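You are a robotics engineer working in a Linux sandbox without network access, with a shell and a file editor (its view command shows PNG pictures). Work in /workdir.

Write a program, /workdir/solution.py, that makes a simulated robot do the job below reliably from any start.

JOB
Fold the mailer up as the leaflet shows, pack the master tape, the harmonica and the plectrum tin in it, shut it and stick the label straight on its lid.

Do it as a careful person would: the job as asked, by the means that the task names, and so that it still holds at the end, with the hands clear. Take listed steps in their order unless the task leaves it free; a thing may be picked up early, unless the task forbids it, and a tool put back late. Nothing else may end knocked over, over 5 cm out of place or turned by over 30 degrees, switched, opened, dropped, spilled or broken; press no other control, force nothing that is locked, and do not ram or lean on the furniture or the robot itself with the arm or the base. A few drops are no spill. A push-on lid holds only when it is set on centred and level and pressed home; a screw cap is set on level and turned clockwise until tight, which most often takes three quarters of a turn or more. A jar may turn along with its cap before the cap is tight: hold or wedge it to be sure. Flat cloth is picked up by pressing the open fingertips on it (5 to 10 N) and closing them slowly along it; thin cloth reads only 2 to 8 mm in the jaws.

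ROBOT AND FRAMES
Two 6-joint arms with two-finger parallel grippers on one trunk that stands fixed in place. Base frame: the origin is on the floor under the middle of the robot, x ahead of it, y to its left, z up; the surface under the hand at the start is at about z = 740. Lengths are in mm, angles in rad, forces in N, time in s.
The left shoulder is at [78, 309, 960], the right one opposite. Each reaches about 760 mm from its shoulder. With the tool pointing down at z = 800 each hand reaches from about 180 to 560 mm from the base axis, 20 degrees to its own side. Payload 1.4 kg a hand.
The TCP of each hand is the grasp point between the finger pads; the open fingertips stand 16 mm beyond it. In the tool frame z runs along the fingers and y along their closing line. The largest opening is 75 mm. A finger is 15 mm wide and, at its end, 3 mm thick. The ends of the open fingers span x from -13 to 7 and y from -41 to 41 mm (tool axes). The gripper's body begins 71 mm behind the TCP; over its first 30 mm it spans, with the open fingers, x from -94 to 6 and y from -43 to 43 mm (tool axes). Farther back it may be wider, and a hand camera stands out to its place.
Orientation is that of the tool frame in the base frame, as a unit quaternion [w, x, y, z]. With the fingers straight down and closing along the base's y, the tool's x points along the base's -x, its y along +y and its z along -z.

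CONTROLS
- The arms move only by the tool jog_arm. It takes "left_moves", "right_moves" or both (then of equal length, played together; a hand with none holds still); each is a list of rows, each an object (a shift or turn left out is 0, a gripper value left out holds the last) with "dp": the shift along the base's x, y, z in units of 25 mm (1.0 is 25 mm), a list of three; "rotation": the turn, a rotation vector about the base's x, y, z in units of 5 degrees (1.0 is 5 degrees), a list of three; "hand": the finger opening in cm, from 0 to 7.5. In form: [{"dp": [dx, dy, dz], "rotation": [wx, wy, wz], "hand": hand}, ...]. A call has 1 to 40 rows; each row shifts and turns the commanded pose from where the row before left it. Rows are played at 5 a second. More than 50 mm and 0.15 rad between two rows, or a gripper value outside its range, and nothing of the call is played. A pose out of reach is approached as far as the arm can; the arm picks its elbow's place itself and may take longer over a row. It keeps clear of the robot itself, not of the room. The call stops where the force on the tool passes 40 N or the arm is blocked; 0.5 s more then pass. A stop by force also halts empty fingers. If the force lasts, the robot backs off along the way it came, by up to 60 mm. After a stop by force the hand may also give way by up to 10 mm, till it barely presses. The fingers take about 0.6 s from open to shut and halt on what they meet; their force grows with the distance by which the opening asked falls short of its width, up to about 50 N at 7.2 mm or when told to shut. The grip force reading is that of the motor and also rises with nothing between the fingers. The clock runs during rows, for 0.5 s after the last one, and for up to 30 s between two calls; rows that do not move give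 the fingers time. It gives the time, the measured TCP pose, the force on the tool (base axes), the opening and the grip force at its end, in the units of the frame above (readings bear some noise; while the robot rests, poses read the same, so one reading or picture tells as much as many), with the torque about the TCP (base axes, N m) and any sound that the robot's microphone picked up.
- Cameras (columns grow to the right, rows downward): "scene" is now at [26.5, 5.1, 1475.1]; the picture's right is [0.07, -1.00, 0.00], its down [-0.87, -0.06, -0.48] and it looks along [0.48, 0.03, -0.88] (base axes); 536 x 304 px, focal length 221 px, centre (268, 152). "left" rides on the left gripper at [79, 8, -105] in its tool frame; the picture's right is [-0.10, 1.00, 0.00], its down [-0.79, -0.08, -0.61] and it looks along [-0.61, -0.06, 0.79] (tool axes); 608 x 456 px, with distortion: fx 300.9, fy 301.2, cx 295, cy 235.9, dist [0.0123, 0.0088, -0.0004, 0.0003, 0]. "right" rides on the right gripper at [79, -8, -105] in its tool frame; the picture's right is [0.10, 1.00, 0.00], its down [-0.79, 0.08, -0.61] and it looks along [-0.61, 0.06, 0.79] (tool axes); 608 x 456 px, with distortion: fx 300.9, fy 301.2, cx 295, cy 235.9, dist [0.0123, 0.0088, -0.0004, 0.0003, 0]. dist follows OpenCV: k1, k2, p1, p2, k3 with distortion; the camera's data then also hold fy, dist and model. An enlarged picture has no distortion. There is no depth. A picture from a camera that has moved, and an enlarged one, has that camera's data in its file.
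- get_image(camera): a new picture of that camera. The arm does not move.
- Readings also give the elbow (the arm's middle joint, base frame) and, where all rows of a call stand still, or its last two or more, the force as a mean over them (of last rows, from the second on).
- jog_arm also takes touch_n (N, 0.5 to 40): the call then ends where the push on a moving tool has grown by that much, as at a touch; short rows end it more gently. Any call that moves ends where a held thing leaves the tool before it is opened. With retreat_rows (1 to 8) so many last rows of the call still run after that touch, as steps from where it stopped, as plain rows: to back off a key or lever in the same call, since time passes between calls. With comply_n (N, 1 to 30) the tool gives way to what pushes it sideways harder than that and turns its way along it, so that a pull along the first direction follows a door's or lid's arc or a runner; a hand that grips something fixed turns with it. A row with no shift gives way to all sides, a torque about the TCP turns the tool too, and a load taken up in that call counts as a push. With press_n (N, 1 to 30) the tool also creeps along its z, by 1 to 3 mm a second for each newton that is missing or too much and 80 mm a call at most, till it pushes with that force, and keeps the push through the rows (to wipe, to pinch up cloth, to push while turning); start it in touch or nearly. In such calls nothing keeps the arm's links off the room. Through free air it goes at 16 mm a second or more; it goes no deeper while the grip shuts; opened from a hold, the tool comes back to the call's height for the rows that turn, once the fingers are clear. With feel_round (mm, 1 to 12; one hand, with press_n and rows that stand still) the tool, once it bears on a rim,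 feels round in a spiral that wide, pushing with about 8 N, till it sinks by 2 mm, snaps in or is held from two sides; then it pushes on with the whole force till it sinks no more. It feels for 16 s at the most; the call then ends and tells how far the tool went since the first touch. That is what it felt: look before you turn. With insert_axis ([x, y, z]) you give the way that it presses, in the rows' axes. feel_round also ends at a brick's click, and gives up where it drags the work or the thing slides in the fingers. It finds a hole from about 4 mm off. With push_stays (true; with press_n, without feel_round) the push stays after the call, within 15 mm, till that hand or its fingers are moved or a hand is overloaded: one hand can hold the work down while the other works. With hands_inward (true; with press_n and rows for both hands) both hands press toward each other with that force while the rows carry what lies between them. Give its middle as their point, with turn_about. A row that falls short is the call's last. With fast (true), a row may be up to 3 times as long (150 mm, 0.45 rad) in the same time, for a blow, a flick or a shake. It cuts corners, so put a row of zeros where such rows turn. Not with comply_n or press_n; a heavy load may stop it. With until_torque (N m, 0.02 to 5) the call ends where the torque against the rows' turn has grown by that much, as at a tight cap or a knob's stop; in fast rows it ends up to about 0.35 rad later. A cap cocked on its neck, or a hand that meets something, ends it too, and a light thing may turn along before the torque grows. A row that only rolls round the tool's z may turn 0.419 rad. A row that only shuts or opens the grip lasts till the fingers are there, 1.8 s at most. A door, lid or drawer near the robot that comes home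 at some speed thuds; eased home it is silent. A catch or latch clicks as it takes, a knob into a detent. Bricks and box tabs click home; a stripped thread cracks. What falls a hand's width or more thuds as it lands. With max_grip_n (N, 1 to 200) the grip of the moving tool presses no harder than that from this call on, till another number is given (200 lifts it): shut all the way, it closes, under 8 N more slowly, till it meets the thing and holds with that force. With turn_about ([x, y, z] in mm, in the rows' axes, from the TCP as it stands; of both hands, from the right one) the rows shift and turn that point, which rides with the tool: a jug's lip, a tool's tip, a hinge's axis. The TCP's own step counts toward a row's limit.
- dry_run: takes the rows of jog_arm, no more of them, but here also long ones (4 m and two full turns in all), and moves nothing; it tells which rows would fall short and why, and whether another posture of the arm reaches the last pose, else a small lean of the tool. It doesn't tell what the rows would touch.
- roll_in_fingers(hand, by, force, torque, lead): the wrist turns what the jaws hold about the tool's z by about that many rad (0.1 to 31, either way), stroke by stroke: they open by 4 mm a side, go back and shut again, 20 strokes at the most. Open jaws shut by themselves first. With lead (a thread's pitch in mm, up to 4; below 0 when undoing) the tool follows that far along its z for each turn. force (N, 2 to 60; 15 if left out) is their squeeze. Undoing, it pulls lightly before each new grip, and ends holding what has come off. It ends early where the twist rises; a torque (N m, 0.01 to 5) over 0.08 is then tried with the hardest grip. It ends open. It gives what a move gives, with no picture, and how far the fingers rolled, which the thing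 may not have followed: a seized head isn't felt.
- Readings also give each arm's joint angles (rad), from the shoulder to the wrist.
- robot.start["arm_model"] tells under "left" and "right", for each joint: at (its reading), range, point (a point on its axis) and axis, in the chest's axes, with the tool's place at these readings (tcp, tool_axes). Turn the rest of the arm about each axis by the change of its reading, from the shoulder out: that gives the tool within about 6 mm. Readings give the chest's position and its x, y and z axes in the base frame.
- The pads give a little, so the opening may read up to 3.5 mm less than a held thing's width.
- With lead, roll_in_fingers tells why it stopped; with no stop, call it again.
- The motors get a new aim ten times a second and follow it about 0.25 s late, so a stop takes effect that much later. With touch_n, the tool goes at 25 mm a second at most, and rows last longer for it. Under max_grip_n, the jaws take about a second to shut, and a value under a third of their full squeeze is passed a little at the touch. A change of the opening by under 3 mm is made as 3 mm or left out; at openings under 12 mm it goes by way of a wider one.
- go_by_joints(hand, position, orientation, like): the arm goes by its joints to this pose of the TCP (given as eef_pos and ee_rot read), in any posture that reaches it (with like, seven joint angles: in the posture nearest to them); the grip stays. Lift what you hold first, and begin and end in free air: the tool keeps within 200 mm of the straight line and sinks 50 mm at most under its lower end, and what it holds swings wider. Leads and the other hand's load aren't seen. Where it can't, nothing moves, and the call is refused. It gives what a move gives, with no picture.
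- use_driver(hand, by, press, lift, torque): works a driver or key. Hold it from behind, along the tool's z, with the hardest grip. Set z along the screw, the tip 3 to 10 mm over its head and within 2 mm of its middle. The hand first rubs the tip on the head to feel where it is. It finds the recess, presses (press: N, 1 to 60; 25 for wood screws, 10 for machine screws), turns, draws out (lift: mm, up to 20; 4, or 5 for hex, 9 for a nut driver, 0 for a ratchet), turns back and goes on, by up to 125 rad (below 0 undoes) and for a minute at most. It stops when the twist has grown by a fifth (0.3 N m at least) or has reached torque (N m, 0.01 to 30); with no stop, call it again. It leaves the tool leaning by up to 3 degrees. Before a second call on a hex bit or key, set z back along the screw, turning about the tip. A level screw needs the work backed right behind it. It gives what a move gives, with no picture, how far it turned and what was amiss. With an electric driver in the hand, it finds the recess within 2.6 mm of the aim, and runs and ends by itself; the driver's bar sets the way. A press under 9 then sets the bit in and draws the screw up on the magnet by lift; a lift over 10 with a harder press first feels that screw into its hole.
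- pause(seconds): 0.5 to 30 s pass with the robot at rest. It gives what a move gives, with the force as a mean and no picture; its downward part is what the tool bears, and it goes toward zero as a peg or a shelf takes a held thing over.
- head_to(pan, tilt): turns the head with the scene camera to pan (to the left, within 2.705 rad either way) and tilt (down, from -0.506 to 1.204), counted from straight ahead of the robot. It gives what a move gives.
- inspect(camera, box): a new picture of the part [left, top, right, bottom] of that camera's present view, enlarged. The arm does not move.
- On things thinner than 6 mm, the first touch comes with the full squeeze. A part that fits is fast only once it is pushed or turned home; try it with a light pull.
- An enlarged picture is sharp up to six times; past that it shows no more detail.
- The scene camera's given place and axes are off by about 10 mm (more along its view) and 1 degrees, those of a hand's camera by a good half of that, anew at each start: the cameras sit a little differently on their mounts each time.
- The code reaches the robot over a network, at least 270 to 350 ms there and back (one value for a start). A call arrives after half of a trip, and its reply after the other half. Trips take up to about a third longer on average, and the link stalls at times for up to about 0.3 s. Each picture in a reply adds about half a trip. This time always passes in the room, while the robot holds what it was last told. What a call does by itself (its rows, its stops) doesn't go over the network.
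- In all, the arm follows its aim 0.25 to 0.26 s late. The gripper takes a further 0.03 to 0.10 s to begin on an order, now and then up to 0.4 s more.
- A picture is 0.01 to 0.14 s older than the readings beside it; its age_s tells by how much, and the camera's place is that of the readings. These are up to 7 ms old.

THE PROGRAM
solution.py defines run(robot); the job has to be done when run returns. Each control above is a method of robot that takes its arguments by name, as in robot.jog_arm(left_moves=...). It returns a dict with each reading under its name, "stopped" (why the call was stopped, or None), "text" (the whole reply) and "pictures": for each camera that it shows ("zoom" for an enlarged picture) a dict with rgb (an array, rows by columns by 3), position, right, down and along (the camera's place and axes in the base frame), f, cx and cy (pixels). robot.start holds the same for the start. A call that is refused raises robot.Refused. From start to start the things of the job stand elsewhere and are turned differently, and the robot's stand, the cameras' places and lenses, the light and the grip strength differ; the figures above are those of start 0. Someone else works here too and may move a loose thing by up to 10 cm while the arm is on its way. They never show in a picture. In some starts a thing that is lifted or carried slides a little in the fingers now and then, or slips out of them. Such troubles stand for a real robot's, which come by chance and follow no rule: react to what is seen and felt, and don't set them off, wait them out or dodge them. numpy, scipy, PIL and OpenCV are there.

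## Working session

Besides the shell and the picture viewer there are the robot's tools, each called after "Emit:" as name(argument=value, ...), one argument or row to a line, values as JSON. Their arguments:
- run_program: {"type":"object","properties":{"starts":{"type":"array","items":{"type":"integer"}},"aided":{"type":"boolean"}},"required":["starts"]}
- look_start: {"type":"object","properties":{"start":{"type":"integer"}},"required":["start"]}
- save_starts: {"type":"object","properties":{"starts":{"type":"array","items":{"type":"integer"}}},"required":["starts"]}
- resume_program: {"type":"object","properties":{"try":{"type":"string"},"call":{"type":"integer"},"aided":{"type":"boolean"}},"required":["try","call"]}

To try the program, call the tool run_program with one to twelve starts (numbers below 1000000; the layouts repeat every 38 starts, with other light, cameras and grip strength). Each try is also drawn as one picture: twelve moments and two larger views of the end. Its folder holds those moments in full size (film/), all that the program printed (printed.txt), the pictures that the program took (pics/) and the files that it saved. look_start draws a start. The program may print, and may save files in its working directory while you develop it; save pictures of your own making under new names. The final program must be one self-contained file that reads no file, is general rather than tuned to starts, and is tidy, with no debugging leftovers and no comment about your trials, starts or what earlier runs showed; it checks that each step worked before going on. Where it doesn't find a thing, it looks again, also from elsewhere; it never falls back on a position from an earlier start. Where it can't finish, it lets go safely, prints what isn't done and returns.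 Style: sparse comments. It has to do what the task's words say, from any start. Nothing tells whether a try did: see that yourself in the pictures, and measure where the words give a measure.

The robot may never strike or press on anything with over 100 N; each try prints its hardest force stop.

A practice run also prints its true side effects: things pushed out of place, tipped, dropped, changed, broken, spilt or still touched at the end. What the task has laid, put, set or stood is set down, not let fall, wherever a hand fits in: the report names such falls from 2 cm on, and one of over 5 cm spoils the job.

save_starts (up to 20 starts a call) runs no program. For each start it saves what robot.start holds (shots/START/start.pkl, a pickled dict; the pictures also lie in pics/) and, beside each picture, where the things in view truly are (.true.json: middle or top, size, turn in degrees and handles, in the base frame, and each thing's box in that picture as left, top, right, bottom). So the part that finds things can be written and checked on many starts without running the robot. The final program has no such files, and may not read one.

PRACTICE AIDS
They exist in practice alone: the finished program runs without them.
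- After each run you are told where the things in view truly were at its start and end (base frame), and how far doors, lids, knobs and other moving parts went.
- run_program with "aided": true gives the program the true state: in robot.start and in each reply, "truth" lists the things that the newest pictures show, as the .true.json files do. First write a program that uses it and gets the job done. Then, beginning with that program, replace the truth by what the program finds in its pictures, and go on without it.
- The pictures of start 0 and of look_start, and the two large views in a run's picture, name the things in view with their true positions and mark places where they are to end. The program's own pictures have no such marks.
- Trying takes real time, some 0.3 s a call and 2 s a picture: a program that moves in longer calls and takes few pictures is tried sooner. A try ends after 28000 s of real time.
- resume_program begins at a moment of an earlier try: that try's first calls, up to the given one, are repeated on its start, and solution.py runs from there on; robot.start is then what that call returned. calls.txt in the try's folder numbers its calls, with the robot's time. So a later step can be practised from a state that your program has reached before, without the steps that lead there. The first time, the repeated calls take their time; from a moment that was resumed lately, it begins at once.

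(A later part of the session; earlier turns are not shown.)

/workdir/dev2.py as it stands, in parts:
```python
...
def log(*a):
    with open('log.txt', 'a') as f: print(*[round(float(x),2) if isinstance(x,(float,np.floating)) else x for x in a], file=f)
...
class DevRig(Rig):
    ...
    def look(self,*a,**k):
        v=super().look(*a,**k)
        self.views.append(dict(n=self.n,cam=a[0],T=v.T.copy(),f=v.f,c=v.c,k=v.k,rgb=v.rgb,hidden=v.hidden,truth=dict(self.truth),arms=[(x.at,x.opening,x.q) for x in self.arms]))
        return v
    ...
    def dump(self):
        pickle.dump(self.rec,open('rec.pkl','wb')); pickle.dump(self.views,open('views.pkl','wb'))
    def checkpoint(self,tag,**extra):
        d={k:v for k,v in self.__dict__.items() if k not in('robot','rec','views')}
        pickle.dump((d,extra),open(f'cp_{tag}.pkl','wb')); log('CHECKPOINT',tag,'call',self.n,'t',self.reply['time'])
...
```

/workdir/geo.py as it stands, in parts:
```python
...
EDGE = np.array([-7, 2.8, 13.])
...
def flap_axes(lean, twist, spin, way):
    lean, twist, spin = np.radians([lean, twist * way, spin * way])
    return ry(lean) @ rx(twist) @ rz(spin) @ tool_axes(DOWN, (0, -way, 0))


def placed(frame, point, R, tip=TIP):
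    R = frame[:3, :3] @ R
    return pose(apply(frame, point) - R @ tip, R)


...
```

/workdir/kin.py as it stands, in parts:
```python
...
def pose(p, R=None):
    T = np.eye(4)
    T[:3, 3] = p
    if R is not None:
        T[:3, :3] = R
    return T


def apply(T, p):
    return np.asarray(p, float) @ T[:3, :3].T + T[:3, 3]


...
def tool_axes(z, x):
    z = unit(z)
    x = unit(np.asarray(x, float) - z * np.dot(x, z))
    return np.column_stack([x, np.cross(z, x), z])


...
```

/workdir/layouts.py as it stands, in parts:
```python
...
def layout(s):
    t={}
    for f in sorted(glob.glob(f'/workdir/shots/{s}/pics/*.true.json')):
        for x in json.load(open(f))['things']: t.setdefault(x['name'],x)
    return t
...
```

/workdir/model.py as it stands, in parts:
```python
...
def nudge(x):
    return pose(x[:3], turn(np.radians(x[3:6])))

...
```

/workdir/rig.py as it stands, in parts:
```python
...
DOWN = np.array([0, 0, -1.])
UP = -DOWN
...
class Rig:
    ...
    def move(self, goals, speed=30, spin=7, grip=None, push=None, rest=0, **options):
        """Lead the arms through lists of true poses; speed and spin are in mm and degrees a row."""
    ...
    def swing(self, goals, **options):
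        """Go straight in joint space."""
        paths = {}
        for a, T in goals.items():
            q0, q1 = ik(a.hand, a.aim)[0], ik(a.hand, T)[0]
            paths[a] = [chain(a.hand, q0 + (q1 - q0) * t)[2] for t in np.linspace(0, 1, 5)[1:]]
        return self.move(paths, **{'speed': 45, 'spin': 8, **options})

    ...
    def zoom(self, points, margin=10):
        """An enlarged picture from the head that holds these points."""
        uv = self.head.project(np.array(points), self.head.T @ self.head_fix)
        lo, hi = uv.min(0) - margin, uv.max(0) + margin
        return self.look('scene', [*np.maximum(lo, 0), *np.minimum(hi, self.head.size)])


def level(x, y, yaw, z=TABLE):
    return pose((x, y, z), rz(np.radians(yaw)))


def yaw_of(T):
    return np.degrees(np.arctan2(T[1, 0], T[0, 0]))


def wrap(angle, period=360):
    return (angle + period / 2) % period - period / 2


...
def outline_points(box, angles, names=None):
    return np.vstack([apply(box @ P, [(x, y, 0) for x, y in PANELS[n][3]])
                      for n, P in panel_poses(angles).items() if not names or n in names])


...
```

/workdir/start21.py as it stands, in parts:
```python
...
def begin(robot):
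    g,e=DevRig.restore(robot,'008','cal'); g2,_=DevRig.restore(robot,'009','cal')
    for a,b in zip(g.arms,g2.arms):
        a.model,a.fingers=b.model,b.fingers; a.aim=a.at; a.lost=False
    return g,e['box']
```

```bash
cd /workdir && cat arm.py rig.py
```

```text
from model import *

TABLE = 740.
HANDS = ('left', 'right')
FRICTION = np.radians([.38, 1.3, .9, .6, .65, .65])
STIFFNESS = np.array([80., 80., 80., 10., 10., 10.])
FINGER = [(16, -4, 2.5), (-8, -28, 6), (-35, -54, 19), (-49, -78, 27), (-51, -93, 28), (-66, -93, 28)]
TIP = np.array([1., 0, 16])
MODEL_MEAN = np.r_[np.zeros(18), 0, 0, .08, .3, .3, .1, -.15, -.08, -.03, 0, -.05, -.07]
MODEL_SIGMA = np.r_[[10] * 3, 1, 1, 1.5, 1.5, 1, 1, 3, 2, 2, [4] * 3, [.5] * 3, .02, .05, .08, .15, .15, .1, [.1] * 6]


def block(x, y, z):
    return np.array([(a, b, c) for a in x for b in y for c in z], float)


def hand_parts(opening):
    """Convex pieces of the gripper and its camera, in the tool frame."""
    parts = []
    for s in (-1, 1):
        cuts = [block((x, 6), (s * opening / 2, s * (opening / 2 + t)), (z,)) for z, x, t in FINGER]
        parts += [np.vstack(pair) for pair in zip(cuts, cuts[1:])]
    return parts + [block((-94, 6), (-44, 44), (-66, -86)), block((-73, -15), (-29, 29), (-86, -140)),
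                    block((-94, -70), (-16, 16), (-86, -104)), block((-20, 70), (-12, 12), (-113, -123)),
                    block((66, 98), (-22, 22), (-102, -134))]


def gravity_torque(points, axes, T):
    masses = ((1, (points[1] + points[2]) / 2, 1.4), (2, (points[2] + points[3]) / 2, 1.), (3, points[4], .45),
              (4, points[5], .4), (5, apply(T, (-30, 0, -100)), .8))
    out = np.zeros(6)
    for last, c, m in masses:
        d = c - points[:last + 1]
        out[:last + 1] += .00981 * m * (d[:, 0] * axes[:last + 1, 1] - d[:, 1] * axes[:last + 1, 0])
    return out


def between(A, B, t):
    return pose(A[:3, 3] + t * (B[:3, 3] - A[:3, 3]), turn(t * rotvec(B[:3, :3] @ A[:3, :3].T)) @ A[:3, :3])


def gap(A, B):
    return np.linalg.norm(A[:3, 3] - B[:3, 3]), np.degrees(np.linalg.norm(rotvec(A[:3, :3] @ B[:3, :3].T)))


def read_pose(reply, hand):
    w = reply[hand + '_ee_rot']
    return pose(reply[hand + '_eef_pos'], Rot.from_quat([*w[1:], w[0]]).as_matrix())


class Arm:
    """One arm: what its motors read, where that truly puts the hand, and what to command."""

    def __init__(self, hand, reply):
        self.hand, self.side = hand, SIDE[hand]
        self.model = MODEL_MEAN.copy()
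        self.command = read_pose(reply, hand)
        self.read(reply)
        self.grip = self.opening
        self.way = np.zeros(6)
        self.aim = self.at
        self.push = np.zeros(3)
        self.sightings, self.fingers, self.lost = [], None, False

    def read(self, reply):
        self.q = ik(self.hand, read_pose(reply, self.hand))[0]
        self.lag = ik(self.hand, self.command)[0] - self.q
        self.opening = reply[self.hand + '_opening']
        self.felt = np.array(reply.get(self.hand + '_mean force', reply[self.hand + '_wrist_force']))

    def true_pose(self, q, way, model=None):
        m = self.model if model is None else model
        off = m[6:12] + m[18:24] * gravity_torque(*chain(self.hand, q)) + m[24:] * way
        centre = pose((380, 0, 800))
        return centre @ nudge(m[:6]) @ inv(centre) @ chain(self.hand, q + np.radians(off))[2]

    @property
    def slack(self):
        return np.clip(np.degrees(self.lag) / .4, -1, 1)

    @property
    def at(self):
        return self.true_pose(self.q, self.slack)

    def joints_for(self, T, way=0):
        N = T
        for _ in range(3):
            q, margin = ik(self.hand, N)
            N = N @ inv(self.true_pose(q, way)) @ T if margin > -.3 and np.allclose(chain(self.hand, q)[2], N, atol=1) else N
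        return ik(self.hand, N)

    def margin(self, T):
        return self.joints_for(T)[1]

    def yielding(self, q, force):
        """How far each motor has to be driven past q for the fingertips to push with this force."""
        points, axes, T = chain(self.hand, q)
        return np.cross(axes, apply(T, TIP) - points) @ force / 1000 / STIFFNESS

    def rows(self, poses, pushes):
        """Commanded poses that lead the friction, so that the hand itself follows the given ones."""
        out, last = [], self.q
        for T, push in zip(poses, pushes):
            q = self.joints_for(T, self.way)[0]
            self.way = np.clip(self.way + (q - last) / np.radians(.12), -1, 1)
            last = q
            u = np.clip(q + FRICTION * self.way + self.yielding(q, push), Q_LOW + .004, Q_HIGH - .004)
            out.append(chain(self.hand, u)[2])
        return out

    def links(self):
        points, _, _ = chain(self.hand, self.q)
        shift = self.at[:3, 3] - chain(self.hand, self.q)[2][:3, 3]
        ball = np.vstack([np.eye(3), -np.eye(3), block(*[(-.58, .58)] * 3)])
        return [np.vstack([points[i] + shift + r * ball, points[i + 1] + shift + r * ball])
                for i, r in ((1, 50), (2, 62), (3, 62), (4, 50))]
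from arm import *
from scipy.optimize import least_squares

DOWN = np.array([0, 0, -1.])
UP = -DOWN


class Failed(Exception):
    pass


def log(*a):
    pass


class Rig:
    """Motion and pictures, in a frame in which the table top is level at z = TABLE."""

    def __init__(self, robot):
        self.robot, self.reply = robot, robot.start
        self.left, self.right = self.arms = [Arm(h, robot.start) for h in HANDS]
        self.head = View(robot.start['pictures']['scene'])
        self.head_fix = np.eye(4)
        self.mounts = {a.hand: inv(read_pose(robot.start, a.hand)) @ View(robot.start['pictures'][a.hand]).T for a in self.arms}

    def call(self, name, **arguments):
        return getattr(self.robot, name)(**arguments)

    def move(self, goals, speed=30, spin=7, grip=None, push=None, rest=0, **options):
        """Lead the arms through lists of true poses; speed and spin are in mm and degrees a row."""
        grip, push = grip or {}, push or {}
        goals = {a: [g] if isinstance(g, np.ndarray) else list(g) for a, g in goals.items()}
        for a in (*grip, *push):
            goals.setdefault(a, [a.aim])
        paths = {a: [] for a in goals}
        for i in range(max(map(len, goals.values()))):
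            legs = {a: (a.aim, g[min(i, len(g) - 1)]) for a, g in goals.items()}
            n = int(np.ceil(max(.5, *(max(np.array(gap(*leg)) / (speed, spin)) for leg in legs.values())) - 1e-6))
            for a, (A, B) in legs.items():
                paths[a] += [between(A, B, (k + 1) / n) for k in range(n)]
                a.aim = B
        plans = {}
        for a, path in paths.items():
            old, a.push = a.push, np.array(push.get(a, a.push), float)
            pushes = [old + (a.push - old) * min(1, (k + 1) / min(3, len(path))) for k in range(len(path))]
            plans[a] = a.rows(path, pushes)
            a.grip = grip.get(a, a.grip)
        return self.play(plans, {a: grip[a] for a in grip}, rest, **options)

    def play(self, plans, grip, rest=0, **options):
        rows = {a: [] for a in plans}
        for step in zip(*plans.values()):
            n = int(max(max(np.array(gap(a.command, T)) / (49, 8.5)) for a, T in zip(plans, step))) + 1
            for a, T in zip(plans, step):
                row = {'dp': ((T[:3, 3] - a.command[:3, 3]) / 25 / n).tolist(),
                       'rotation': (np.degrees(rotvec(T[:3, :3] @ a.command[:3, :3].T)) / 5 / n).tolist()}
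                rows[a] += [row] * n
                a.command = T
        for a in rows:
            rows[a] += [{}] * rest
            if a in grip:
                rows[a][0] = dict(rows[a][0], hand=float(np.clip(grip[a], 0, 75)) / 10)
        for i in range(0, len(rows[a]), 40):
            self.reply = self.call('jog_arm', **{a.hand + '_moves': r[i:i + 40] for a, r in rows.items()}, **options)
            short = [a for a in plans if a.hand + ' hand out of reach' in self.reply['text']]
            if self.reply['stopped'] or short:
                break
        for a in self.arms:
            lost = a in short or (self.reply['stopped'] and a in plans)
            if lost:
                a.command, a.lost = read_pose(self.reply, a.hand), True
            a.read(self.reply)
            if lost:
                a.aim, a.way, a.push = a.at, np.zeros(6), np.zeros(3)
        return self.reply['stopped'] or (short and 'short')

    def resync(self, a):
        """In free air: give the arm an absolute aim, so that its commanded pose is known again."""
        T = read_pose(self.reply, a.hand)
        x, y, z, w = Rot.from_matrix(T[:3, :3]).as_quat()
        self.reply = self.call('go_by_joints', hand=a.hand, position=T[:3, 3].tolist(), orientation=[w, x, y, z],
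                               like=list(self.reply[a.hand + '_joint angles']))
        a.command, a.lost = T, False
        a.read(self.reply)

    def swing(self, goals, **options):
        """Go straight in joint space."""
        paths = {}
        for a, T in goals.items():
            q0, q1 = ik(a.hand, a.aim)[0], ik(a.hand, T)[0]
            paths[a] = [chain(a.hand, q0 + (q1 - q0) * t)[2] for t in np.linspace(0, 1, 5)[1:]]
        return self.move(paths, **{'speed': 45, 'spin': 8, **options})

    def settle(self, *arms, within=1., tries=3):
        """Work off what the joints' friction has left of the way to the aim."""
        for _ in range(tries):
            plans = {}
            for a in arms:
                if np.linalg.norm(apply(a.at, TIP) - apply(a.aim, TIP)) > within:
                    short = a.joints_for(a.aim, a.slack)[0] - a.q
                    stuck = np.abs(short) < np.radians(.06)
                    drive = np.where(a.lag * short > 0, np.maximum(np.abs(a.lag), .8 * FRICTION), .8 * FRICTION)
                    a.way = np.where(stuck, a.way, np.sign(short))
                    plans[a] = [chain(a.hand, a.q + np.where(stuck, .7 * a.lag, short + np.sign(short) * drive))[2]]
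            if not plans:
                break
            self.play(plans, {}, rest=1)

    def look(self, camera, box=None):
        if box is None:
            reply = self.call('get_image', camera=camera)
        else:
            reply = self.call('inspect', camera=camera, box=[float(b) for b in box])
        view = View(next(iter(reply['pictures'].values())))
        if camera == 'scene':
            view.T = view.T @ self.head_fix
        else:
            a = self.arms[HANDS.index(camera)]
            view.T = self.camera(a)
        hidden = np.zeros(view.size[::-1], np.uint8)
        for a in self.arms:
            parts = [apply(a.at, p) for p in hand_parts(a.opening)]
            for p in parts[:-3] if a.hand == camera else parts + a.links():
                if apply(inv(view.T), p)[:, 2].min() > 5:
                    cv2.fillConvexPoly(hidden, cv2.convexHull(view.project(p).clip(-5e3, 5e3).astype(np.int32)), 1)
        view.hidden = cv2.dilate(hidden, np.ones((9, 9), np.uint8))
        return view

    def camera(self, a, model=None):
        m = a.model if model is None else model
        return a.true_pose(a.q, a.slack, m) @ nudge(m[12:18]) @ self.mounts[a.hand]

    def zoom(self, points, margin=10):
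        """An enlarged picture from the head that holds these points."""
        uv = self.head.project(np.array(points), self.head.T @ self.head_fix)
        lo, hi = uv.min(0) - margin, uv.max(0) + margin
        return self.look('scene', [*np.maximum(lo, 0), *np.minimum(hi, self.head.size)])


def level(x, y, yaw, z=TABLE):
    return pose((x, y, z), rz(np.radians(yaw)))


def yaw_of(T):
    return np.degrees(np.arctan2(T[1, 0], T[0, 0]))


def wrap(angle, period=360):
    return (angle + period / 2) % period - period / 2


def park_pose(a):
    return pose((250, 440 * a.side, 1000), tool_axes(DOWN, (-1, 0, 0)))


def find_blank(view):
    """Coarse pose of the flat blank, and the share of it that shows teal."""
    step = 5
    X, Y = np.meshgrid(np.arange(-100, 1100, step), np.arange(-750, 750, step))
    uv = view.project(np.stack([X, Y, 0 * X + TABLE], -1))
    teal = view.sample(view.teal.astype('f4'), uv) * view.inside(uv)
    known = view.inside(uv) & (view.sample(view.hidden, uv, 0) == 0)
    score = np.where(known, 2 * teal - 1, 0).astype('f4')
    best = (-1e9,)
    for yaw in range(0, 360, 4):
        shape = np.zeros((131, 131), np.uint8)
        for _, _, _, outline in PANELS.values():
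            p = np.array(outline) @ rz(np.radians(yaw))[:2, :2].T / step + 65
            cv2.fillPoly(shape, [np.round(p * 8).astype(np.int32)], 1, shift=3)
        _, value, _, (i, j) = cv2.minMaxLoc(cv2.matchTemplate(score, shape.astype('f4'), cv2.TM_CCORR))
        best = max(best, (value / shape.sum(), X[0, i + 65], Y[j + 65, 0], yaw))
    return level(*best[1:]), best[0]


def outline_points(box, angles, names=None):
    return np.vstack([apply(box @ P, [(x, y, 0) for x, y in PANELS[n][3]])
                      for n, P in panel_poses(angles).items() if not names or n in names])


def calibrate_head(rig, box):
    """Fit the head camera and the flat blank to each other."""
    points = outline_points(box, {})
    uv = rig.head.project(points)
    lo, hi = np.maximum(uv.min(0) - 8, 0), np.minimum(uv.max(0) + 8, rig.head.size)
    mid = (lo[1] + hi[1]) / 2
    views = [rig.look('scene', (lo[0], top, hi[0], bottom)) for top, bottom in ((lo[1], mid), (mid, hi[1]))]
    x, _, good, total = fit(views, lambda x: (box @ level(*x[:3], 0), {}, [v.T @ nudge(x[3:]) for v in views]),
                            [30, 30, 10, 6, 6, 10, .7, .7, .7], (30, 20, 12, 8, 5, 3, 3))
    log('head', x, good, total)
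    if good < .6 * total or good < 150:
        return None
    rig.head_fix = rig.head_fix @ nudge(x[3:])
    return box @ level(*x[:3], 0)


def viewing_pose(target, distance, R):
    return pose(np.array(target) - R @ (np.array([79, 0, -105]) + distance * np.array([-.61, 0, .79])), R)


def sight_blank(rig, a, box):
    view = rig.look(a.hand)
    A = view.T @ inv(rig.mounts[a.hand])
    wide = len(a.sightings) < 2
    x, C, good, total = fit([view], lambda x: (box, {}, [A @ nudge(x) @ rig.mounts[a.hand]]), [12] * 3 + [4] * 3,
                            (40, 30, 20, 10, 6, 4, 3, 3) if wide else (24, 14, 8, 4, 3, 3))
    log('sight', a.hand, x, good, total)
    if good > .6 * total and good > 90:
        a.sightings.append((a.q, a.slack, A @ nudge(x), np.linalg.cholesky(C + np.diag([.3] * 3 + [.07] * 3) ** 2)))
        refit_arm(rig, a)


def sight_fingers(rig, a):
    """Find the open fingertips in the hand's own picture: that ties the camera to them."""
    view = rig.look(a.hand, (165, 160, 425, 290))
    points, ways = [], []
    for s in (-1, 1):
        edge = np.array([(6, 5.7, -6), (6, 2.5, 14.5), (6, 1.8, 16), (6, 0, 16), (-4, 0, 16), (-24, 0, -4)])
        edge = (edge + (0, a.opening / 2, 0)) * (1, s, 1)
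        for i, n in ((0, 8), (2, 3), (3, 4), (4, 8)):
            points += [edge[i] + (edge[i + 1] - edge[i]) * t for t in np.linspace(.2, .8, n)]
            ways += [unit(edge[i + 1] - edge[i]) * s] * n
    points, ways = np.array(points), np.array(ways)
    light = np.log(view.smooth.sum(-1) + 20)
    x = a.model[12:18].copy()

    def pixels(x, p=points):
        return view.project(p, nudge(x) @ rig.mounts[a.hand])
    for reach in (30, 16, 8, 4):
        uv = pixels(x)
        d = pixels(x, points + ways) - uv
        n = d[:, ::-1] * (-1, 1) / np.linalg.norm(d, axis=1, keepdims=True)
        steps = np.arange(-reach - 2, reach + 2.1, .5)
        profile = view.sample(light, uv[:, None] + steps[:, None] * n[:, None])
        rise = np.minimum(profile[:, 6:-2] - profile[:, 2:-6], 1) * (profile[:, :-8] < np.median(profile[:, 0]) + .3)
        seen, keep = uv + steps[4:-4][rise.argmax(1), None] * n, rise.max(1) > .12
        x = least_squares(lambda x: np.r_[np.sum((pixels(x) - seen) * n, 1)[keep] / 2, (x - a.model[12:18]) / ([4] * 3 + [.3] * 3)],
                          x, loss='cauchy', f_scale=reach / 6).x
    keep &= np.abs(np.sum((pixels(x) - seen) * n, 1)) < 2.5
    log('fingers', a.hand, x - a.model[12:18], keep.sum(), len(keep))
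    if keep.mean() > .7:
        a.fingers = (view.f, view.c, points[keep], seen[keep], n[keep])
        refit_arm(rig, a)


def refit_arm(rig, a):
    def errors(y):
        m = MODEL_MEAN + y * MODEL_SIGMA
        out = [y]
        if a.fingers:
            f, c, points, seen, n = a.fingers
            p = apply(inv(nudge(m[12:18]) @ rig.mounts[a.hand]), points)
            out.append(np.sum((p[:, :2] / p[:, 2:] * f + c - seen) * n, 1) / 4)
        for q, way, seen, L in a.sightings:
            E = inv(seen) @ a.true_pose(q, way, m) @ nudge(m[12:18])
            out.append(np.linalg.solve(L, np.r_[E[:3, 3], np.degrees(rotvec(E[:3, :3]))]))
        return np.concatenate(out)
    before = a.at
    result = least_squares(errors, (a.model - MODEL_MEAN) / MODEL_SIGMA, loss='soft_l1', f_scale=2.5, max_nfev=6)
    a.model = MODEL_MEAN + result.x * MODEL_SIGMA
    a.aim = a.at @ inv(before) @ a.aim
    return result.cost


def calibrate_arm(rig, a, box):
    """Look at the flat blank from many postures and fit the arm's errors."""
    centre = apply(box, (0, 30, 0))
    heading = np.degrees(np.arctan2(centre[1] - 300 * a.side, centre[0] - 60))
    for lean, tilt, roll, distance in ((0, 0, 0, 300), (10, 30, -50, 240), (-35, 20, -80, 230), (-40, -30, 10, 200),
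                                       (0, -35, 70, 230), (-25, 10, 95, 220), (5, 40, 30, 230), (-5, -10, -30, 190),
                                       (-45, 35, 40, 210), (-20, -35, -70, 230)):
        for shrink in (1, .8, .6, .4):
            R = rot(UP, heading) @ rot((0, 1, 0), lean * shrink) @ rot((1, 0, 0), tilt * shrink) @ rot(UP, roll * shrink)
            T = viewing_pose(centre, distance, R @ tool_axes(DOWN, (-1, 0, 0)))
            T[2, 3] += max(0, TABLE + 110 - min(apply(T, p)[:, 2].min() for p in hand_parts(0)))
            if ik(a.hand, T)[1] > .1 and (T[:3, :3] @ (-.61, 0, .79))[2] < -.55:
                rig.swing({a: T}, grip={a: 0}, rest=1)
                sight_blank(rig, a, box)
                break
    if len(a.sightings) < 5:
        raise Failed('the %s hand could not see the blank well enough' % a.hand)
```

```bash
cd /workdir && cat geo.py check.py dev2.py start21.py t2.py solution.py; cat runs/019*/solution.py; ls runs
```

```text
from rig import *

EDGE = np.array([-7, 2.8, 13.])


def axes(out, near, spin, side=1):
    """Fingers down, camera toward -y; then spun, leaned toward -y and leaned outward (degrees)."""
    out, near, spin = np.radians([out * side, near * side ** 0, spin * side])
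    return ry(out) @ rx(near) @ rz(spin) @ tool_axes(DOWN, (0, -1, 0))


def flap_axes(lean, twist, spin, way):
    lean, twist, spin = np.radians([lean, twist * way, spin * way])
    return ry(lean) @ rx(twist) @ rz(spin) @ tool_axes(DOWN, (0, -way, 0))


def placed(frame, point, R, tip=TIP):
    R = frame[:3, :3] @ R
    return pose(apply(frame, point) - R @ tip, R)


def crease(box, x, y, outward):
    return box @ level(x, y, outward, 1.5)


def polar(angle, r, y=0., behind=0.):
    return ry(-np.radians(angle)) @ (r, y, -behind)
"""Offline clearance checks for motion design."""
from dev2 import *
from scipy.spatial import cKDTree, ConvexHull
from functools import lru_cache
def surface(p,step=5):
    h=ConvexHull(p); out=[]
    for t in h.simplices:
        a,b,c=p[t]; n=int(max(np.linalg.norm(a-b),np.linalg.norm(a-c),np.linalg.norm(b-c))/step)+1
        out+=[a+(b-a)*i/n+(c-a)*j/n for i in range(n+1) for j in range(n+1-i)]
    out=np.array(out); _,i=np.unique(np.round(out/(step*.6)),axis=0,return_index=True)
    return np.vstack([out[i],p])
@lru_cache(None)
def hand_cloud(o): return np.vstack([surface(p) for p in hand_parts(o)])
def capsule(a,b,r):
    n=int(np.linalg.norm(b-a)/10)+2
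    return np.c_[np.linspace(a,b,n),[r]*n]
def arm_balls(hand,T,opening):
    q,m=ik(hand,T); P,_,_=chain(hand,q); c=apply(T,hand_cloud(int(opening)))
    wrist=apply(T,(-44,0,-140))
    return np.vstack([np.c_[c,np.zeros(len(c))],capsule(P[1],P[2],45),capsule(P[2],P[3],42),capsule(P[3],P[4],38),capsule(P[4],wrist,33)]),m,len(c)
def ball_gap(A,B):
    best=1e9
    for r in np.unique(B[:,3]):
        d,_=cKDTree(B[B[:,3]==r,:3]).query(A[:,:3]); best=min(best,(d-r-A[:,3]).min())
    return best
SD={}
for n,(_,_,_,o) in PANELS.items():
    im=np.zeros((1200,1200),np.uint8); cv2.fillPoly(im,[np.round((np.array(o)+600)).astype(np.int32)],1)
    SD[n]=cv2.distanceTransform(1-im,cv2.DIST_L2,5)
def panel_gaps(balls,box,angles):
    out={}
    for n,P in panel_poses(angles).items():
        p=apply(inv(box@P),balls[:,:3]); i=np.clip(np.round(p[:,:2]+600).astype(int),0,1199)
        out[n]=(np.hypot(SD[n][i[:,1],i[:,0]],p[:,2])-1.5-balls[:,3]).min()
    return out
def report(box,angles,poses,tag='',tipzone=22,near=15):
    """poses: {hand:(T,opening)}"""
    s=tag; B={}
    for h,(T,o) in poses.items():
        b,m,n=arm_balls(h,T,o); B[h]=b
        far=np.r_[apply(inv(T),b[:n,:3])[:,2]<16-tipzone,np.ones(len(b)-n,bool)]
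        g=panel_gaps(b[far],box,angles)
        q=ik(h,T)[0]; j=np.argmin(np.minimum(q-Q_LOW,Q_HIGH-q))
        body=b[apply(inv(T),b[:,:3])[:,2]<-45]
        s+=f' | {h[0]} m{np.degrees(m):.0f}(j{j}) tab{(body[:,2]-body[:,3]).min()-740:.0f} '+' '.join(f'{k}:{v:.0f}' for k,v in g.items() if v<near and (angles.get(k,0) or k[1:4]=='ear' or k[:3] in('lid','win','tuc','inn')))
    if len(B)==2: s+=f' | hands {ball_gap(B["left"],B["right"]):.0f}'
    return s
def render(box,angles,poses,k=1.):
    ims=[]
    for V in (np.array([[1,0,0],[0,-1,0],[0,0,1.]]),np.array([[1,0,0],[0,0,-1],[0,-1,0.]]),np.array([[0,1,0],[0,0,-1],[1,0,0.]])):
        im=np.full((420,520,3),255,np.uint8); items=[]
        c=np.array([260,250 if V[2,2] else 380])
        for n,P in panel_poses(angles).items():
            items.append((apply(P,[(x,y,0) for x,y in PANELS[n][3]])@V.T,(150,150,0),False))
        for h,(T,o) in poses.items():
            for p in hand_parts(o): items.append((apply(inv(box)@T,p)@V.T,(0,0,200) if h=='right' else (200,0,0),True))
            P=apply(inv(box),chain(h,ik(h,T)[0])[0])@V.T
            cv2.polylines(im,[(P[:,:2]*k+c).astype(np.int32)],False,(170,170,170),3)
        for p,col,hull in items:
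            uv=(p[:,:2]*k+c).astype(np.int32)
            cv2.polylines(im,[cv2.convexHull(uv) if hull else uv],True,col,1,cv2.LINE_AA)
        ims.append(im)
    return np.hstack(ims)
import pickle, os, time
import rig as R_
from rig import *
np.set_printoptions(precision=1, suppress=True, linewidth=200)
def log(*a):
    with open('log.txt', 'a') as f: print(*[round(float(x),2) if isinstance(x,(float,np.floating)) else x for x in a], file=f)
R_.log=log
SHORT={'mailer front wall':'front','mailer back wall':'back','mailer lid':'lid','mailer tuck flap':'tuck'}
for s_,n_ in (('left','L'),('right','R')):
    for a_,b_ in (('outer wall','outer'),('wall top','top'),('inner wall','inner'),('front ear','fear'),('back ear','bear'),('lid wing','wing')): SHORT[f'mailer {s_} {a_}']=b_+n_
class DevRig(Rig):
    def __init__(self, robot):
        self.n=0; self.rec=[]; self.truth={t['name']:t for t in robot.start.get('truth',[])}; self.views=[]
        super().__init__(robot)
    def call(self,name,**k):
        r=super().call(name,**k); self.n+=1
        for t in r.get('truth',[]): self.truth[t['name']]=dict(t,n=self.n)
        if r.get('stopped'): log('STOPPED',self.n,r['stopped'])
        if name=='jog_arm':
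            for l in r['text'].split('\n'):
                if not l.startswith(('truth','time','left_','right_','chest','head','left joints','right joints')): log('  TEXT',self.n,l[:200])
        return r
    def look(self,*a,**k):
        v=super().look(*a,**k)
        self.views.append(dict(n=self.n,cam=a[0],T=v.T.copy(),f=v.f,c=v.c,k=v.k,rgb=v.rgb,hidden=v.hidden,truth=dict(self.truth),arms=[(x.at,x.opening,x.q) for x in self.arms]))
        return v
    def play(self,*a,**k):
        s=super().play(*a,**k)
        self.rec.append(dict(n=self.n,t=self.reply['time'],arms=[dict(q=x.q,lag=x.lag,at=x.at,aim=x.aim,felt=x.felt,push=x.push,way=x.way,cmd=x.command) for x in self.arms],reply={a:b for a,b in self.reply.items() if a not in('pictures','truth')}))
        return s
    def show(self,a,tag=''):
        log(tag,self.n,a.hand[0],'tip',apply(a.at,TIP),'err',apply(a.at,TIP)-apply(a.aim,TIP),'lag',np.degrees(a.lag),'F',a.felt,'open',a.opening)
    def angles(self):
        return ' '.join(f"{SHORT[n]}={t['now']}" for n, t in sorted(self.truth.items()) if 'now' in t and n in SHORT and t.get('n',0)>=self.n-1 and abs(t['now'])>.15)
    def dump(self):
        pickle.dump(self.rec,open('rec.pkl','wb')); pickle.dump(self.views,open('views.pkl','wb'))
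    def checkpoint(self,tag,**extra):
        d={k:v for k,v in self.__dict__.items() if k not in('robot','rec','views')}
        pickle.dump((d,extra),open(f'cp_{tag}.pkl','wb')); log('CHECKPOINT',tag,'call',self.n,'t',self.reply['time'])
    @classmethod
    def restore(cls,robot,run,tag):
        import glob
        d,extra=pickle.load(open(sorted(glob.glob(f'/workdir/runs/{run}*/cp_{tag}.pkl'))[-1],'rb'))
        self=cls.__new__(cls); self.__dict__.update(d); self.robot=robot; self.rec=[]; self.views=[]
        return self,extra
def load_view(d):
    v=View(dict(rgb=d['rgb'],position=d['T'][:3,3],right=d['T'][:3,0],down=d['T'][:3,1],along=d['T'][:3,2],f=d['f'][0],fy=d['f'][1],cx=d['c'][0]+.5,cy=d['c'][1]+.5,dist=d['k']))
    v.hidden=d['hidden']; return v

def tool_at(box,point,z,x,tip=TIP):
    R=box[:3,:3]@tool_axes(z,x)
    return pose(apply(box,point)-R@np.array(tip,float),R)
from dev2 import *
def begin(robot):
    g,e=DevRig.restore(robot,'008','cal'); g2,_=DevRig.restore(robot,'009','cal')
    for a,b in zip(g.arms,g2.arms):
        a.model,a.fingers=b.model,b.fingers; a.aim=a.at; a.lost=False
    return g,e['box']
from check import *
from geo import *
import sys
for x0,y0 in ((400,0),(370,50),(450,-50)):
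    box=level(x0,y0,-90); print('BOX',x0,y0)
    hold=placed(box,(-5,42,3),axes(45,0,90,-1))
    F=crease(box,0,-56.5,-90)
    for th,t,psi,yaw in ((0,-3,0,12),(10,-8,10,12),(20,-15,30,12),(28,10,30,0),(38,30,30,0)):
        T=placed(F,polar(th,71,28),flap_axes(t,psi,yaw,-1),EDGE*(1,-1,1))
        print(report(box,{'front':th},{'left':(hold,0),'right':(T,0)},f'lift{th}'))
    for th,t,psi in ((60,45,30),(90,35,30),(120,25,30),(140,20,30)):
        T=placed(F,polar(th,58,35,3),flap_axes(t,psi,0,-1))
        print(report(box,{'front':th},{'left':(hold,0),'right':(T,0)},f'fold{th}'))
    under=placed(box,(50,108,40),ry(0)@rz(np.radians(18))@axes(76,0,0))
    for th in (84,60,38):
        P=placed(F,polar(th,45,-25),flap_axes(90-th,-15,0,1)); tb=F@pose((0,0,0),ry(np.radians(max(0,74-th))))@inv(F)@box
        print(report(tb,{'front':74 if th<74 else 84},{'left':(P,3),'right':(under,0)},f'tilt{th}'))
    hold=placed(box,(-45,-10,3),axes(45,0,90,-1)); G=crease(box,0,56.5,90)
    ims=[]
    for th,out,az in ((37,76,18),(55,68,20),(75,58,20),(95,50,20),(120,45,20),(140,42,20)):
        T=placed(G,polar(th,63,-50,5),rz(np.radians(-90+az))@axes(out,0,0))
        st=(box,{'front':84,'back':th},{'left':(hold,0),'right':(T,0)})
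        print(report(*st,f'back{th}'))
        if th in(37,140): ims.append(render(*st))
    if x0==400: cv2.imwrite('view/a.png',np.vstack(ims))
import sys
sys.path.insert(0,'/workdir')
from dev2 import *
def row(A,B): return {'dp':((B[:3,3]-A[:3,3])/25).tolist(),'rotation':(np.degrees(rotvec(B[:3,:3]@A[:3,:3].T))/5).tolist()}
def run(robot):
    g=DevRig(robot); L,R=g.arms
    box=level(400,0,-90); rng=np.random.default_rng(0); out=[]
    def hand(s,p,o,n,sp):
        M=ry(np.radians(s*o))@rx(np.radians(n))@rz(np.radians(s*sp)); return tool_at(box,p,M@DOWN,M@(0,-1,0))
    g.swing({L:hand(-1,(-150,0,150),20,0,45),R:hand(1,(150,0,150),20,0,45)},grip={L:0,R:0},rest=2)
    while len(out)<150:
        body=len(out)>=120
        A=hand(-1,(-40-200*body,rng.uniform(-60,60),rng.uniform(60,100)),rng.uniform(0,55),rng.uniform(-10,35),rng.uniform(-20,110))
        k=(rng.uniform(-10,50),rng.uniform(-15,45),rng.uniform(-20,110)); y,z=rng.uniform(-120,100),rng.uniform(60,130)
        B0,B1=hand(1,(220,y,z),*k),hand(1,(-80,y,z),*k)
        if body: x=rng.uniform(-40,80); z=rng.uniform(0,150); B0,B1=hand(1,(x,-50,z),*k),hand(1,(x,-330,z),*k)
        if min(ik('left',A)[1],ik('right',B0)[1],ik('right',between(B0,B1,.6))[1])<.1: continue
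        r=robot.dry_run(left_moves=[row(L.command,A),{}],right_moves=[row(R.command,B0),row(B0,B1)])
        out.append((A,B0,B1,r['text']))
    pickle.dump(out,open('probe.pkl','wb'))
import sys
sys.path.insert(0,'/workdir')
from start21 import *
def run(robot):
    g,box=begin(robot); L,R=g.arms
    try:
        B=box[:3,:3]
        zl=(np.sin(.8),0,-np.cos(.8))
        H=lambda z:tool_at(box,(-72,0,z),zl,(0,-1,0),(1,0,16))
        g.swing({L:H(60),R:tool_at(box,(236,0,50),DOWN,(0,-1,0))},grip={R:0})
        g.move({L:[H(10),H(1)]},speed=6,rest=1)
        g.move({},push={L:B@(2,0,-14)},rest=1)
        g.look('right')
        P=[-7,2.8,13]
        def S(X,z,t=0,psi=0,yaw=12):
            Rm=ry(np.radians(t))@rx(np.radians(psi))@rz(np.radians(yaw)); return tool_at(box,(X,5,z),Rm@DOWN,Rm@(0,-1,0),P)
        def arc(th,r,*k): return S(83.3+r*np.cos(np.radians(th)),r*np.sin(np.radians(th))+3,*k)
        def st(tag):
            log(tag,g.n,apply(inv(box)@R.at,P),'F',B.T@R.felt,g.angles())
        def grab(t,N=4):
            g.move({R:S(235,20,t)},push={R:(0,0,0)})
            g.move({R:[S(234,13,t),S(234,1,t)]},speed=5,rest=1); st('a')
            g.move({R:S(228,1,t)},push={R:B@(-N,0,-1)},rest=2); st(f'push')
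            return apply(inv(box)@R.at,P)[0]
        X=grab(-3); r=X-83.3; N=4
        g.move({R:[arc(th,r-.004*th*th,t,psi,yaw) for th,t,psi,yaw in ((5,-5,0,12),(9,-7,15,12),(13,-10,30,12),(16,20,30,0),(22,45,30,0))]},push={R:B@(-N,0,-.3)},speed=8); st(f'up')
        P[:]=(1,0,16)
        g.move({R:[S(185,45,65,10,0),S(135,25,70,0,0)]},push={R:B@(0,0,0)},speed=8); st(f'in')
        for th in (35,45,55,70,90,120,150,165,178,178):
            ths=list(range(20,th,10))+[th]
            g.move({R:[arc(t,55,np.clip(90-t+35,15,72),0,0) for t in ths]},speed=12,rest=1); st(f'fold{th}')
            g.move({R:[arc(t,55,np.clip(90-t+35,15,72),0,0) for t in ths[::-1]]},speed=15,rest=1); st(f'rel{th}')
        for th in (178,):
            ths=list(range(20,th,10))+[th]
            g.move({R:[arc(t,55,np.clip(90-t+35,15,72),0,0) for t in ths]},speed=12,rest=1); st(f'fold{th}')
            g.call('pause',seconds=20); g.look('scene',(200,120,400,260));  g.look('right'); st('later')
            g.move({R:[arc(t,55,np.clip(90-t+35,15,72),0,0) for t in ths[::-1]]},speed=15,rest=1); st(f'rel{th}')
        g.call('pause',seconds=10); g.look('right'); st('later')
    finally: g.dump()
002_start1
004_start0
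005_start0
006_start0
006_start15
007_start0
008_start21
009_start21
010_start21
011_start21
012_start21
013_start21
014_start21
015_start21
016_start21
017_start21
018_start21
019_start21
020_start21
```

View /workdir/start0/pics/000_scene.png

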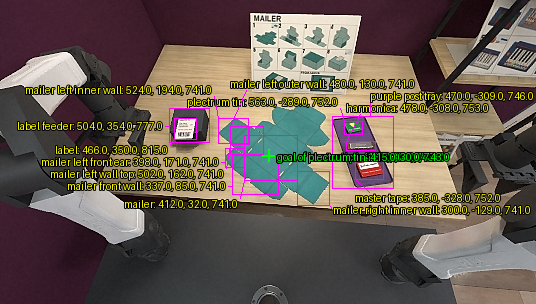

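```bash
cd /workdir && cat layouts.py && python3 -c "
import json
t=json.load(open('shots/3/pics/000_scene.true.json'))
for x in t: print(x)
" | cut -c1-260 | head -30; python3 layouts.py; ls view | head -30
```

```text
from dev2 import *
import json,glob
def layout(s):
    t={}
    for f in sorted(glob.glob(f'/workdir/shots/{s}/pics/*.true.json')):
        for x in json.load(open(f))['things']: t.setdefault(x['name'],x)
    return t
def rect(t):
    a,b=t['size'][0]/2,t['size'][1]/2
    return apply(level(*t['centre'][:2],t['yaw']),[(a,b,0),(-a,b,0),(-a,-b,0),(a,-b,0)])
if __name__=='__main__':
    tiles=[]
    for s in range(38):
        t=layout(s); st=pickle.load(open(f'shots/{s}/start.pkl','rb')); v=View(st['pictures']['scene'])
        k=5.5; Y,X=np.meshgrid(700-k*np.arange(236),1000-k*np.arange(180))
        uv=v.project(np.stack([X,Y,0*X+740],-1)).astype('f4')
        im=cv2.remap(v.rgb,uv[...,0],uv[...,1],cv2.INTER_LINEAR)
        px=lambda p:np.round(np.c_[(700-p[:,1])/k,(1000-p[:,0])/k]).astype(np.int32)
        for n in('label feeder','purple post tray'):
            if n in t: cv2.polylines(im,[px(rect(t[n]))],True,(255,255,0))
        for n,P in panel_poses({}).items():
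            cv2.polylines(im,[px(apply(level(390,0,-90)@P,[(x,y,0) for x,y in PANELS[n][3]]))],True,(255,0,0))
        cv2.putText(im,f"{s} {t['mailer']['yaw']:.0f}" if 'mailer' in t else str(s),(2,14),0,.5,(255,255,255),1)
        tiles.append(im)
    tiles+=[tiles[0]*0]*2
    cv2.imwrite('view/a.png',np.vstack([np.hstack(tiles[i:i+8]) for i in range(0,40,8)])[...,::-1])
time_s
things
a.png
b.png
m0.png
m1.png
```

View /workdir/view/a.png

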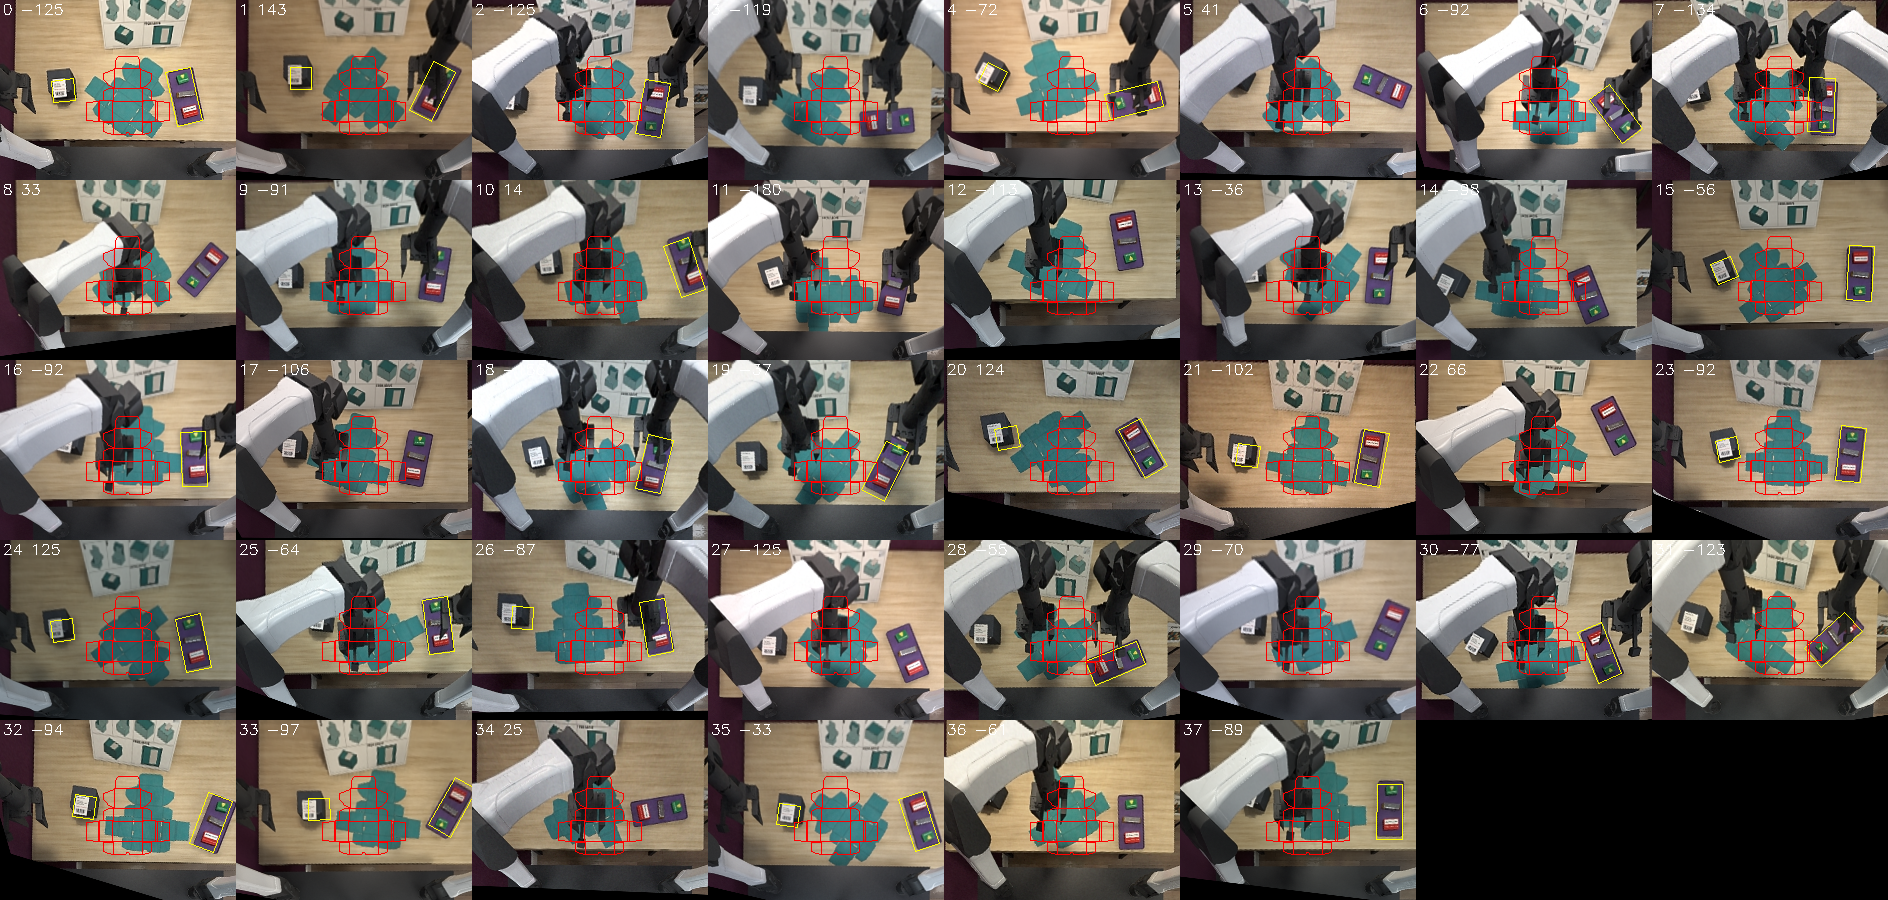

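```bash
cd /workdir && cat > an8.py <<'E'
from layouts import *
def sd(t,P):
    p=apply(inv(level(*t['centre'][:2],t['yaw'])),np.c_[P,0*P[:,0]])[:,:2]
    return np.linalg.norm(np.maximum(np.abs(p)-np.array(t['size'][:2])/2,0),axis=1)
print(list(layout(3).keys()))
for s in range(38):
    t=layout(s)
    P=np.array([(x,y) for x in range(370,481,10) for y in range(-150,151,10)],float)
    ob=[t[n] for n in t if n in('label feeder','purple post tray') or 'leaflet' in n]
    d=np.min([sd(o,P) for o in ob],0); i=d.argmax()
    m=t['mailer']; c=apply(level(*m['centre'][:2],m['yaw']),(0,55,0))[None,:2]
    print(s,'mailer',np.round(m['centre'][:2]),round(m['yaw']),'disc now',round(min(sd(o,c)[0] for o in ob)),'best',P[i],round(d[i]),len(ob),'feeder',np.round(t['label feeder']['centre'][:2]),round(t['label feeder']['yaw']),'tray',np.round(t['purple post tray']['centre'][:2]),round(t['purple post tray']['yaw']))
E
python3 an8.py
```

```text
['mailer', 'master tape', 'mailer inside', 'harmonica', 'plectrum tin', 'label', 'mailer front wall', 'mailer left front ear', 'mailer left outer wall', 'mailer left wall top', 'mailer back wall', 'mailer left back ear', 'mailer right front ear', 'mailer right outer wall', 'mailer left inner wall', 'mailer right inner wall']
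0 mailer [412.  32.] -125 disc now 235 best [370.  20.] 273 2 feeder [504. 354.] -84 tray [ 470. -309.] -78
1 mailer [523.  64.] 143 disc now 266 best [370.  40.] 283 2 feeder [570. 345.] -90 tray [ 500. -378.] -116Traceback (most recent call last):
  File "/workdir/an8.py", line 12, in <module>
    print(s,'mailer',np.round(m['centre'][:2]),round(m['yaw']),'disc now',round(min(sd(o,c)[0] for o in ob)),'best',P[i],round(d[i]),len(ob),'feeder',np.round(t['label feeder']['centre'][:2]),round(t['label feeder']['yaw']),'tray',np.round(t['purple post tray']['centre'][:2]),round(t['purple post tray']['yaw']))
                                                                                                                                                               ~^^^^^^^^^^^^^^^^
KeyError: 'label feeder'
```

```bash
cd /workdir
cat > task.py <<'E'
from geo import *


class Mailer:
    def __init__(self, T):
        self.T, self.angles = T, {}

    def points(self, names=None):
        return outline_points(self.T, self.angles, names)


def hand_axes(a, out=0, near=0, spin=0):
    """Fingers down, camera toward the robot; then spun, leaned toward the robot and leaned to the arm's own side."""
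    out, near, spin = np.radians([out * a.side, near, spin * a.side])
    return rx(-out) @ ry(-near) @ rz(-spin) @ tool_axes(DOWN, (-1, 0, 0))


def tip_pose(point, R, tip=TIP):
    return pose(np.array(point, float) - R @ tip, R)


def raised(T, by):
    return pose(UP * by) @ T


def stand_by(rig, *arms):
    arms = arms or rig.arms
    rig.swing({a: tip_pose((270, 270 * a.side, TABLE + 190), hand_axes(a, 10, 0, 50)) for a in arms}, rest=1)


def locate(rig, m, free=None, slop=(8, 8, 3), cameras=('scene', *HANDS)):
    """Fit the mailer's place, and the angles of the free panels, to new pictures."""
    free = free or {}
    views = [rig.zoom(m.points()) if c == 'scene' else rig.look(c) for c in cameras]
    k = 3 + len(free)

    def state(x):
        angles = {**m.angles, **{n: m.angles.get(n, 0) + d for n, d in zip(free, x[3:])}}
        return m.T @ level(*x[:3], 0), angles, [v.T @ nudge(x[k + 6 * i:]) for i, v in enumerate(views)]
    sigma = [*slop, *free.values()] + [s for c in cameras for s in ([1] * 3 + [.1] * 3 if c == 'scene' else [1.5] * 3 + [.4] * 3)]
    x, C, good, total = fit(views, state, sigma, (30, 20, 12, 7, 4, 3))
    m.T, m.angles, _ = state(x)
    log('locate', m.T[:2, 3], yaw_of(m.T), {n: round(m.angles[n]) for n in free}, 'moved', x[:3], 'sd', np.sqrt(np.diag(C))[:k], good, total)
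    return good / max(total, 1)


def pressing_axes(a, p):
    return hand_axes(a, 20, np.clip((np.hypot(p[0] - 60, p[1] - 300 * a.side) - 400) / 4, 0, 33))


def drag(rig, m, path, points):
    """Slide the flat parts over the table under two fingertips."""
    def poses(a, boxes, z):
        tips = [apply(B, (*points[a], z)) for B in boxes]
        return [tip_pose(p, pressing_axes(a, p)) for p in tips]
    rig.swing({a: poses(a, [m.T], 70)[0] for a in rig.arms}, grip={a: 0 for a in rig.arms})
    rig.move({a: poses(a, [m.T], 14) for a in rig.arms})
    rig.move({a: poses(a, [m.T], 2) for a in rig.arms}, speed=6)
    rig.move({}, push={a: DOWN * 8 for a in rig.arms}, rest=1)
    rig.move({a: poses(a, path, 2) for a in rig.arms}, speed=14)
    m.T = path[-1]
    rig.move({a: poses(a, [m.T], 10) for a in rig.arms}, push={a: DOWN * 0 for a in rig.arms}, speed=4)
    rig.move({a: poses(a, [m.T], 70) for a in rig.arms})


def hold(rig, a, T, force=16):
    rig.move({a: raised(T, 12)})
    rig.move({a: T}, speed=6)
    rig.move({}, push={a: DOWN * force}, rest=1)


def let_go(rig, a):
    rig.move({a: raised(a.aim, 8)}, push={a: DOWN * 0}, speed=3)


def get_under(rig, a, F, way, reach, y, steps):
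    """Press a fingertip against the edge of a flat flap, lift the flap by friction and twist the tip under it."""
    tip = EDGE * (1, way, 1)

    def at(x, z, lean=-3, twist=0, spin=12):
        return placed(F, (x, y, z), flap_axes(lean, twist, spin, way), tip)
    out = F[:3, 0]
    rig.move({a: at(reach + 8, 20)})
    rig.move({a: [at(reach + 7, 11), at(reach + 7, -.5)]}, speed=5, rest=1)
    rig.move({a: at(reach, -.5)}, push={a: -4 * out + DOWN}, rest=2)
    r = apply(inv(F) @ a.at, tip)[0]
    log('edge', r - reach, rig.angles())
    rig.move({a: [at((r - 1e-4 * (r * angle) ** 2 / 500) * np.cos(np.radians(angle)), r * np.sin(np.radians(angle)) + 1.5, *turns)
                  for angle, *turns in steps]}, push={a: -4 * out + .3 * DOWN}, speed=8)
    log('under', rig.angles())
E
cat > solution.py <<'E'
import sys
sys.path.insert(0,'/workdir')
from start21 import *
import task
from task import *
task.log=log
def run(robot):
    g,box=begin(robot); L,R=g.arms; m=Mailer(box)
    try:
        c=np.array([0,55,0.]); goal=level(400,55,180)
        def turned(t):
            p=apply(box,c)*(1-t)+apply(goal,c)*t
            return level(*p[:2],yaw_of(box)+t*wrap(180-yaw_of(box)))@pose(-c)
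        u=turned(.5)[:3,:3].T@(0,100,0)
        drag(g,m,[turned(t) for t in np.linspace(0,1,7)[1:]],{L:(c+u)[:2],R:(c-u)[:2]})
        stand_by(g); locate(g,m,slop=(20,20,8))
        log('truth',g.truth['mailer'])
        g.checkpoint('flat',m=m)
    finally: g.dump()
E
```

```text
(no output)
```

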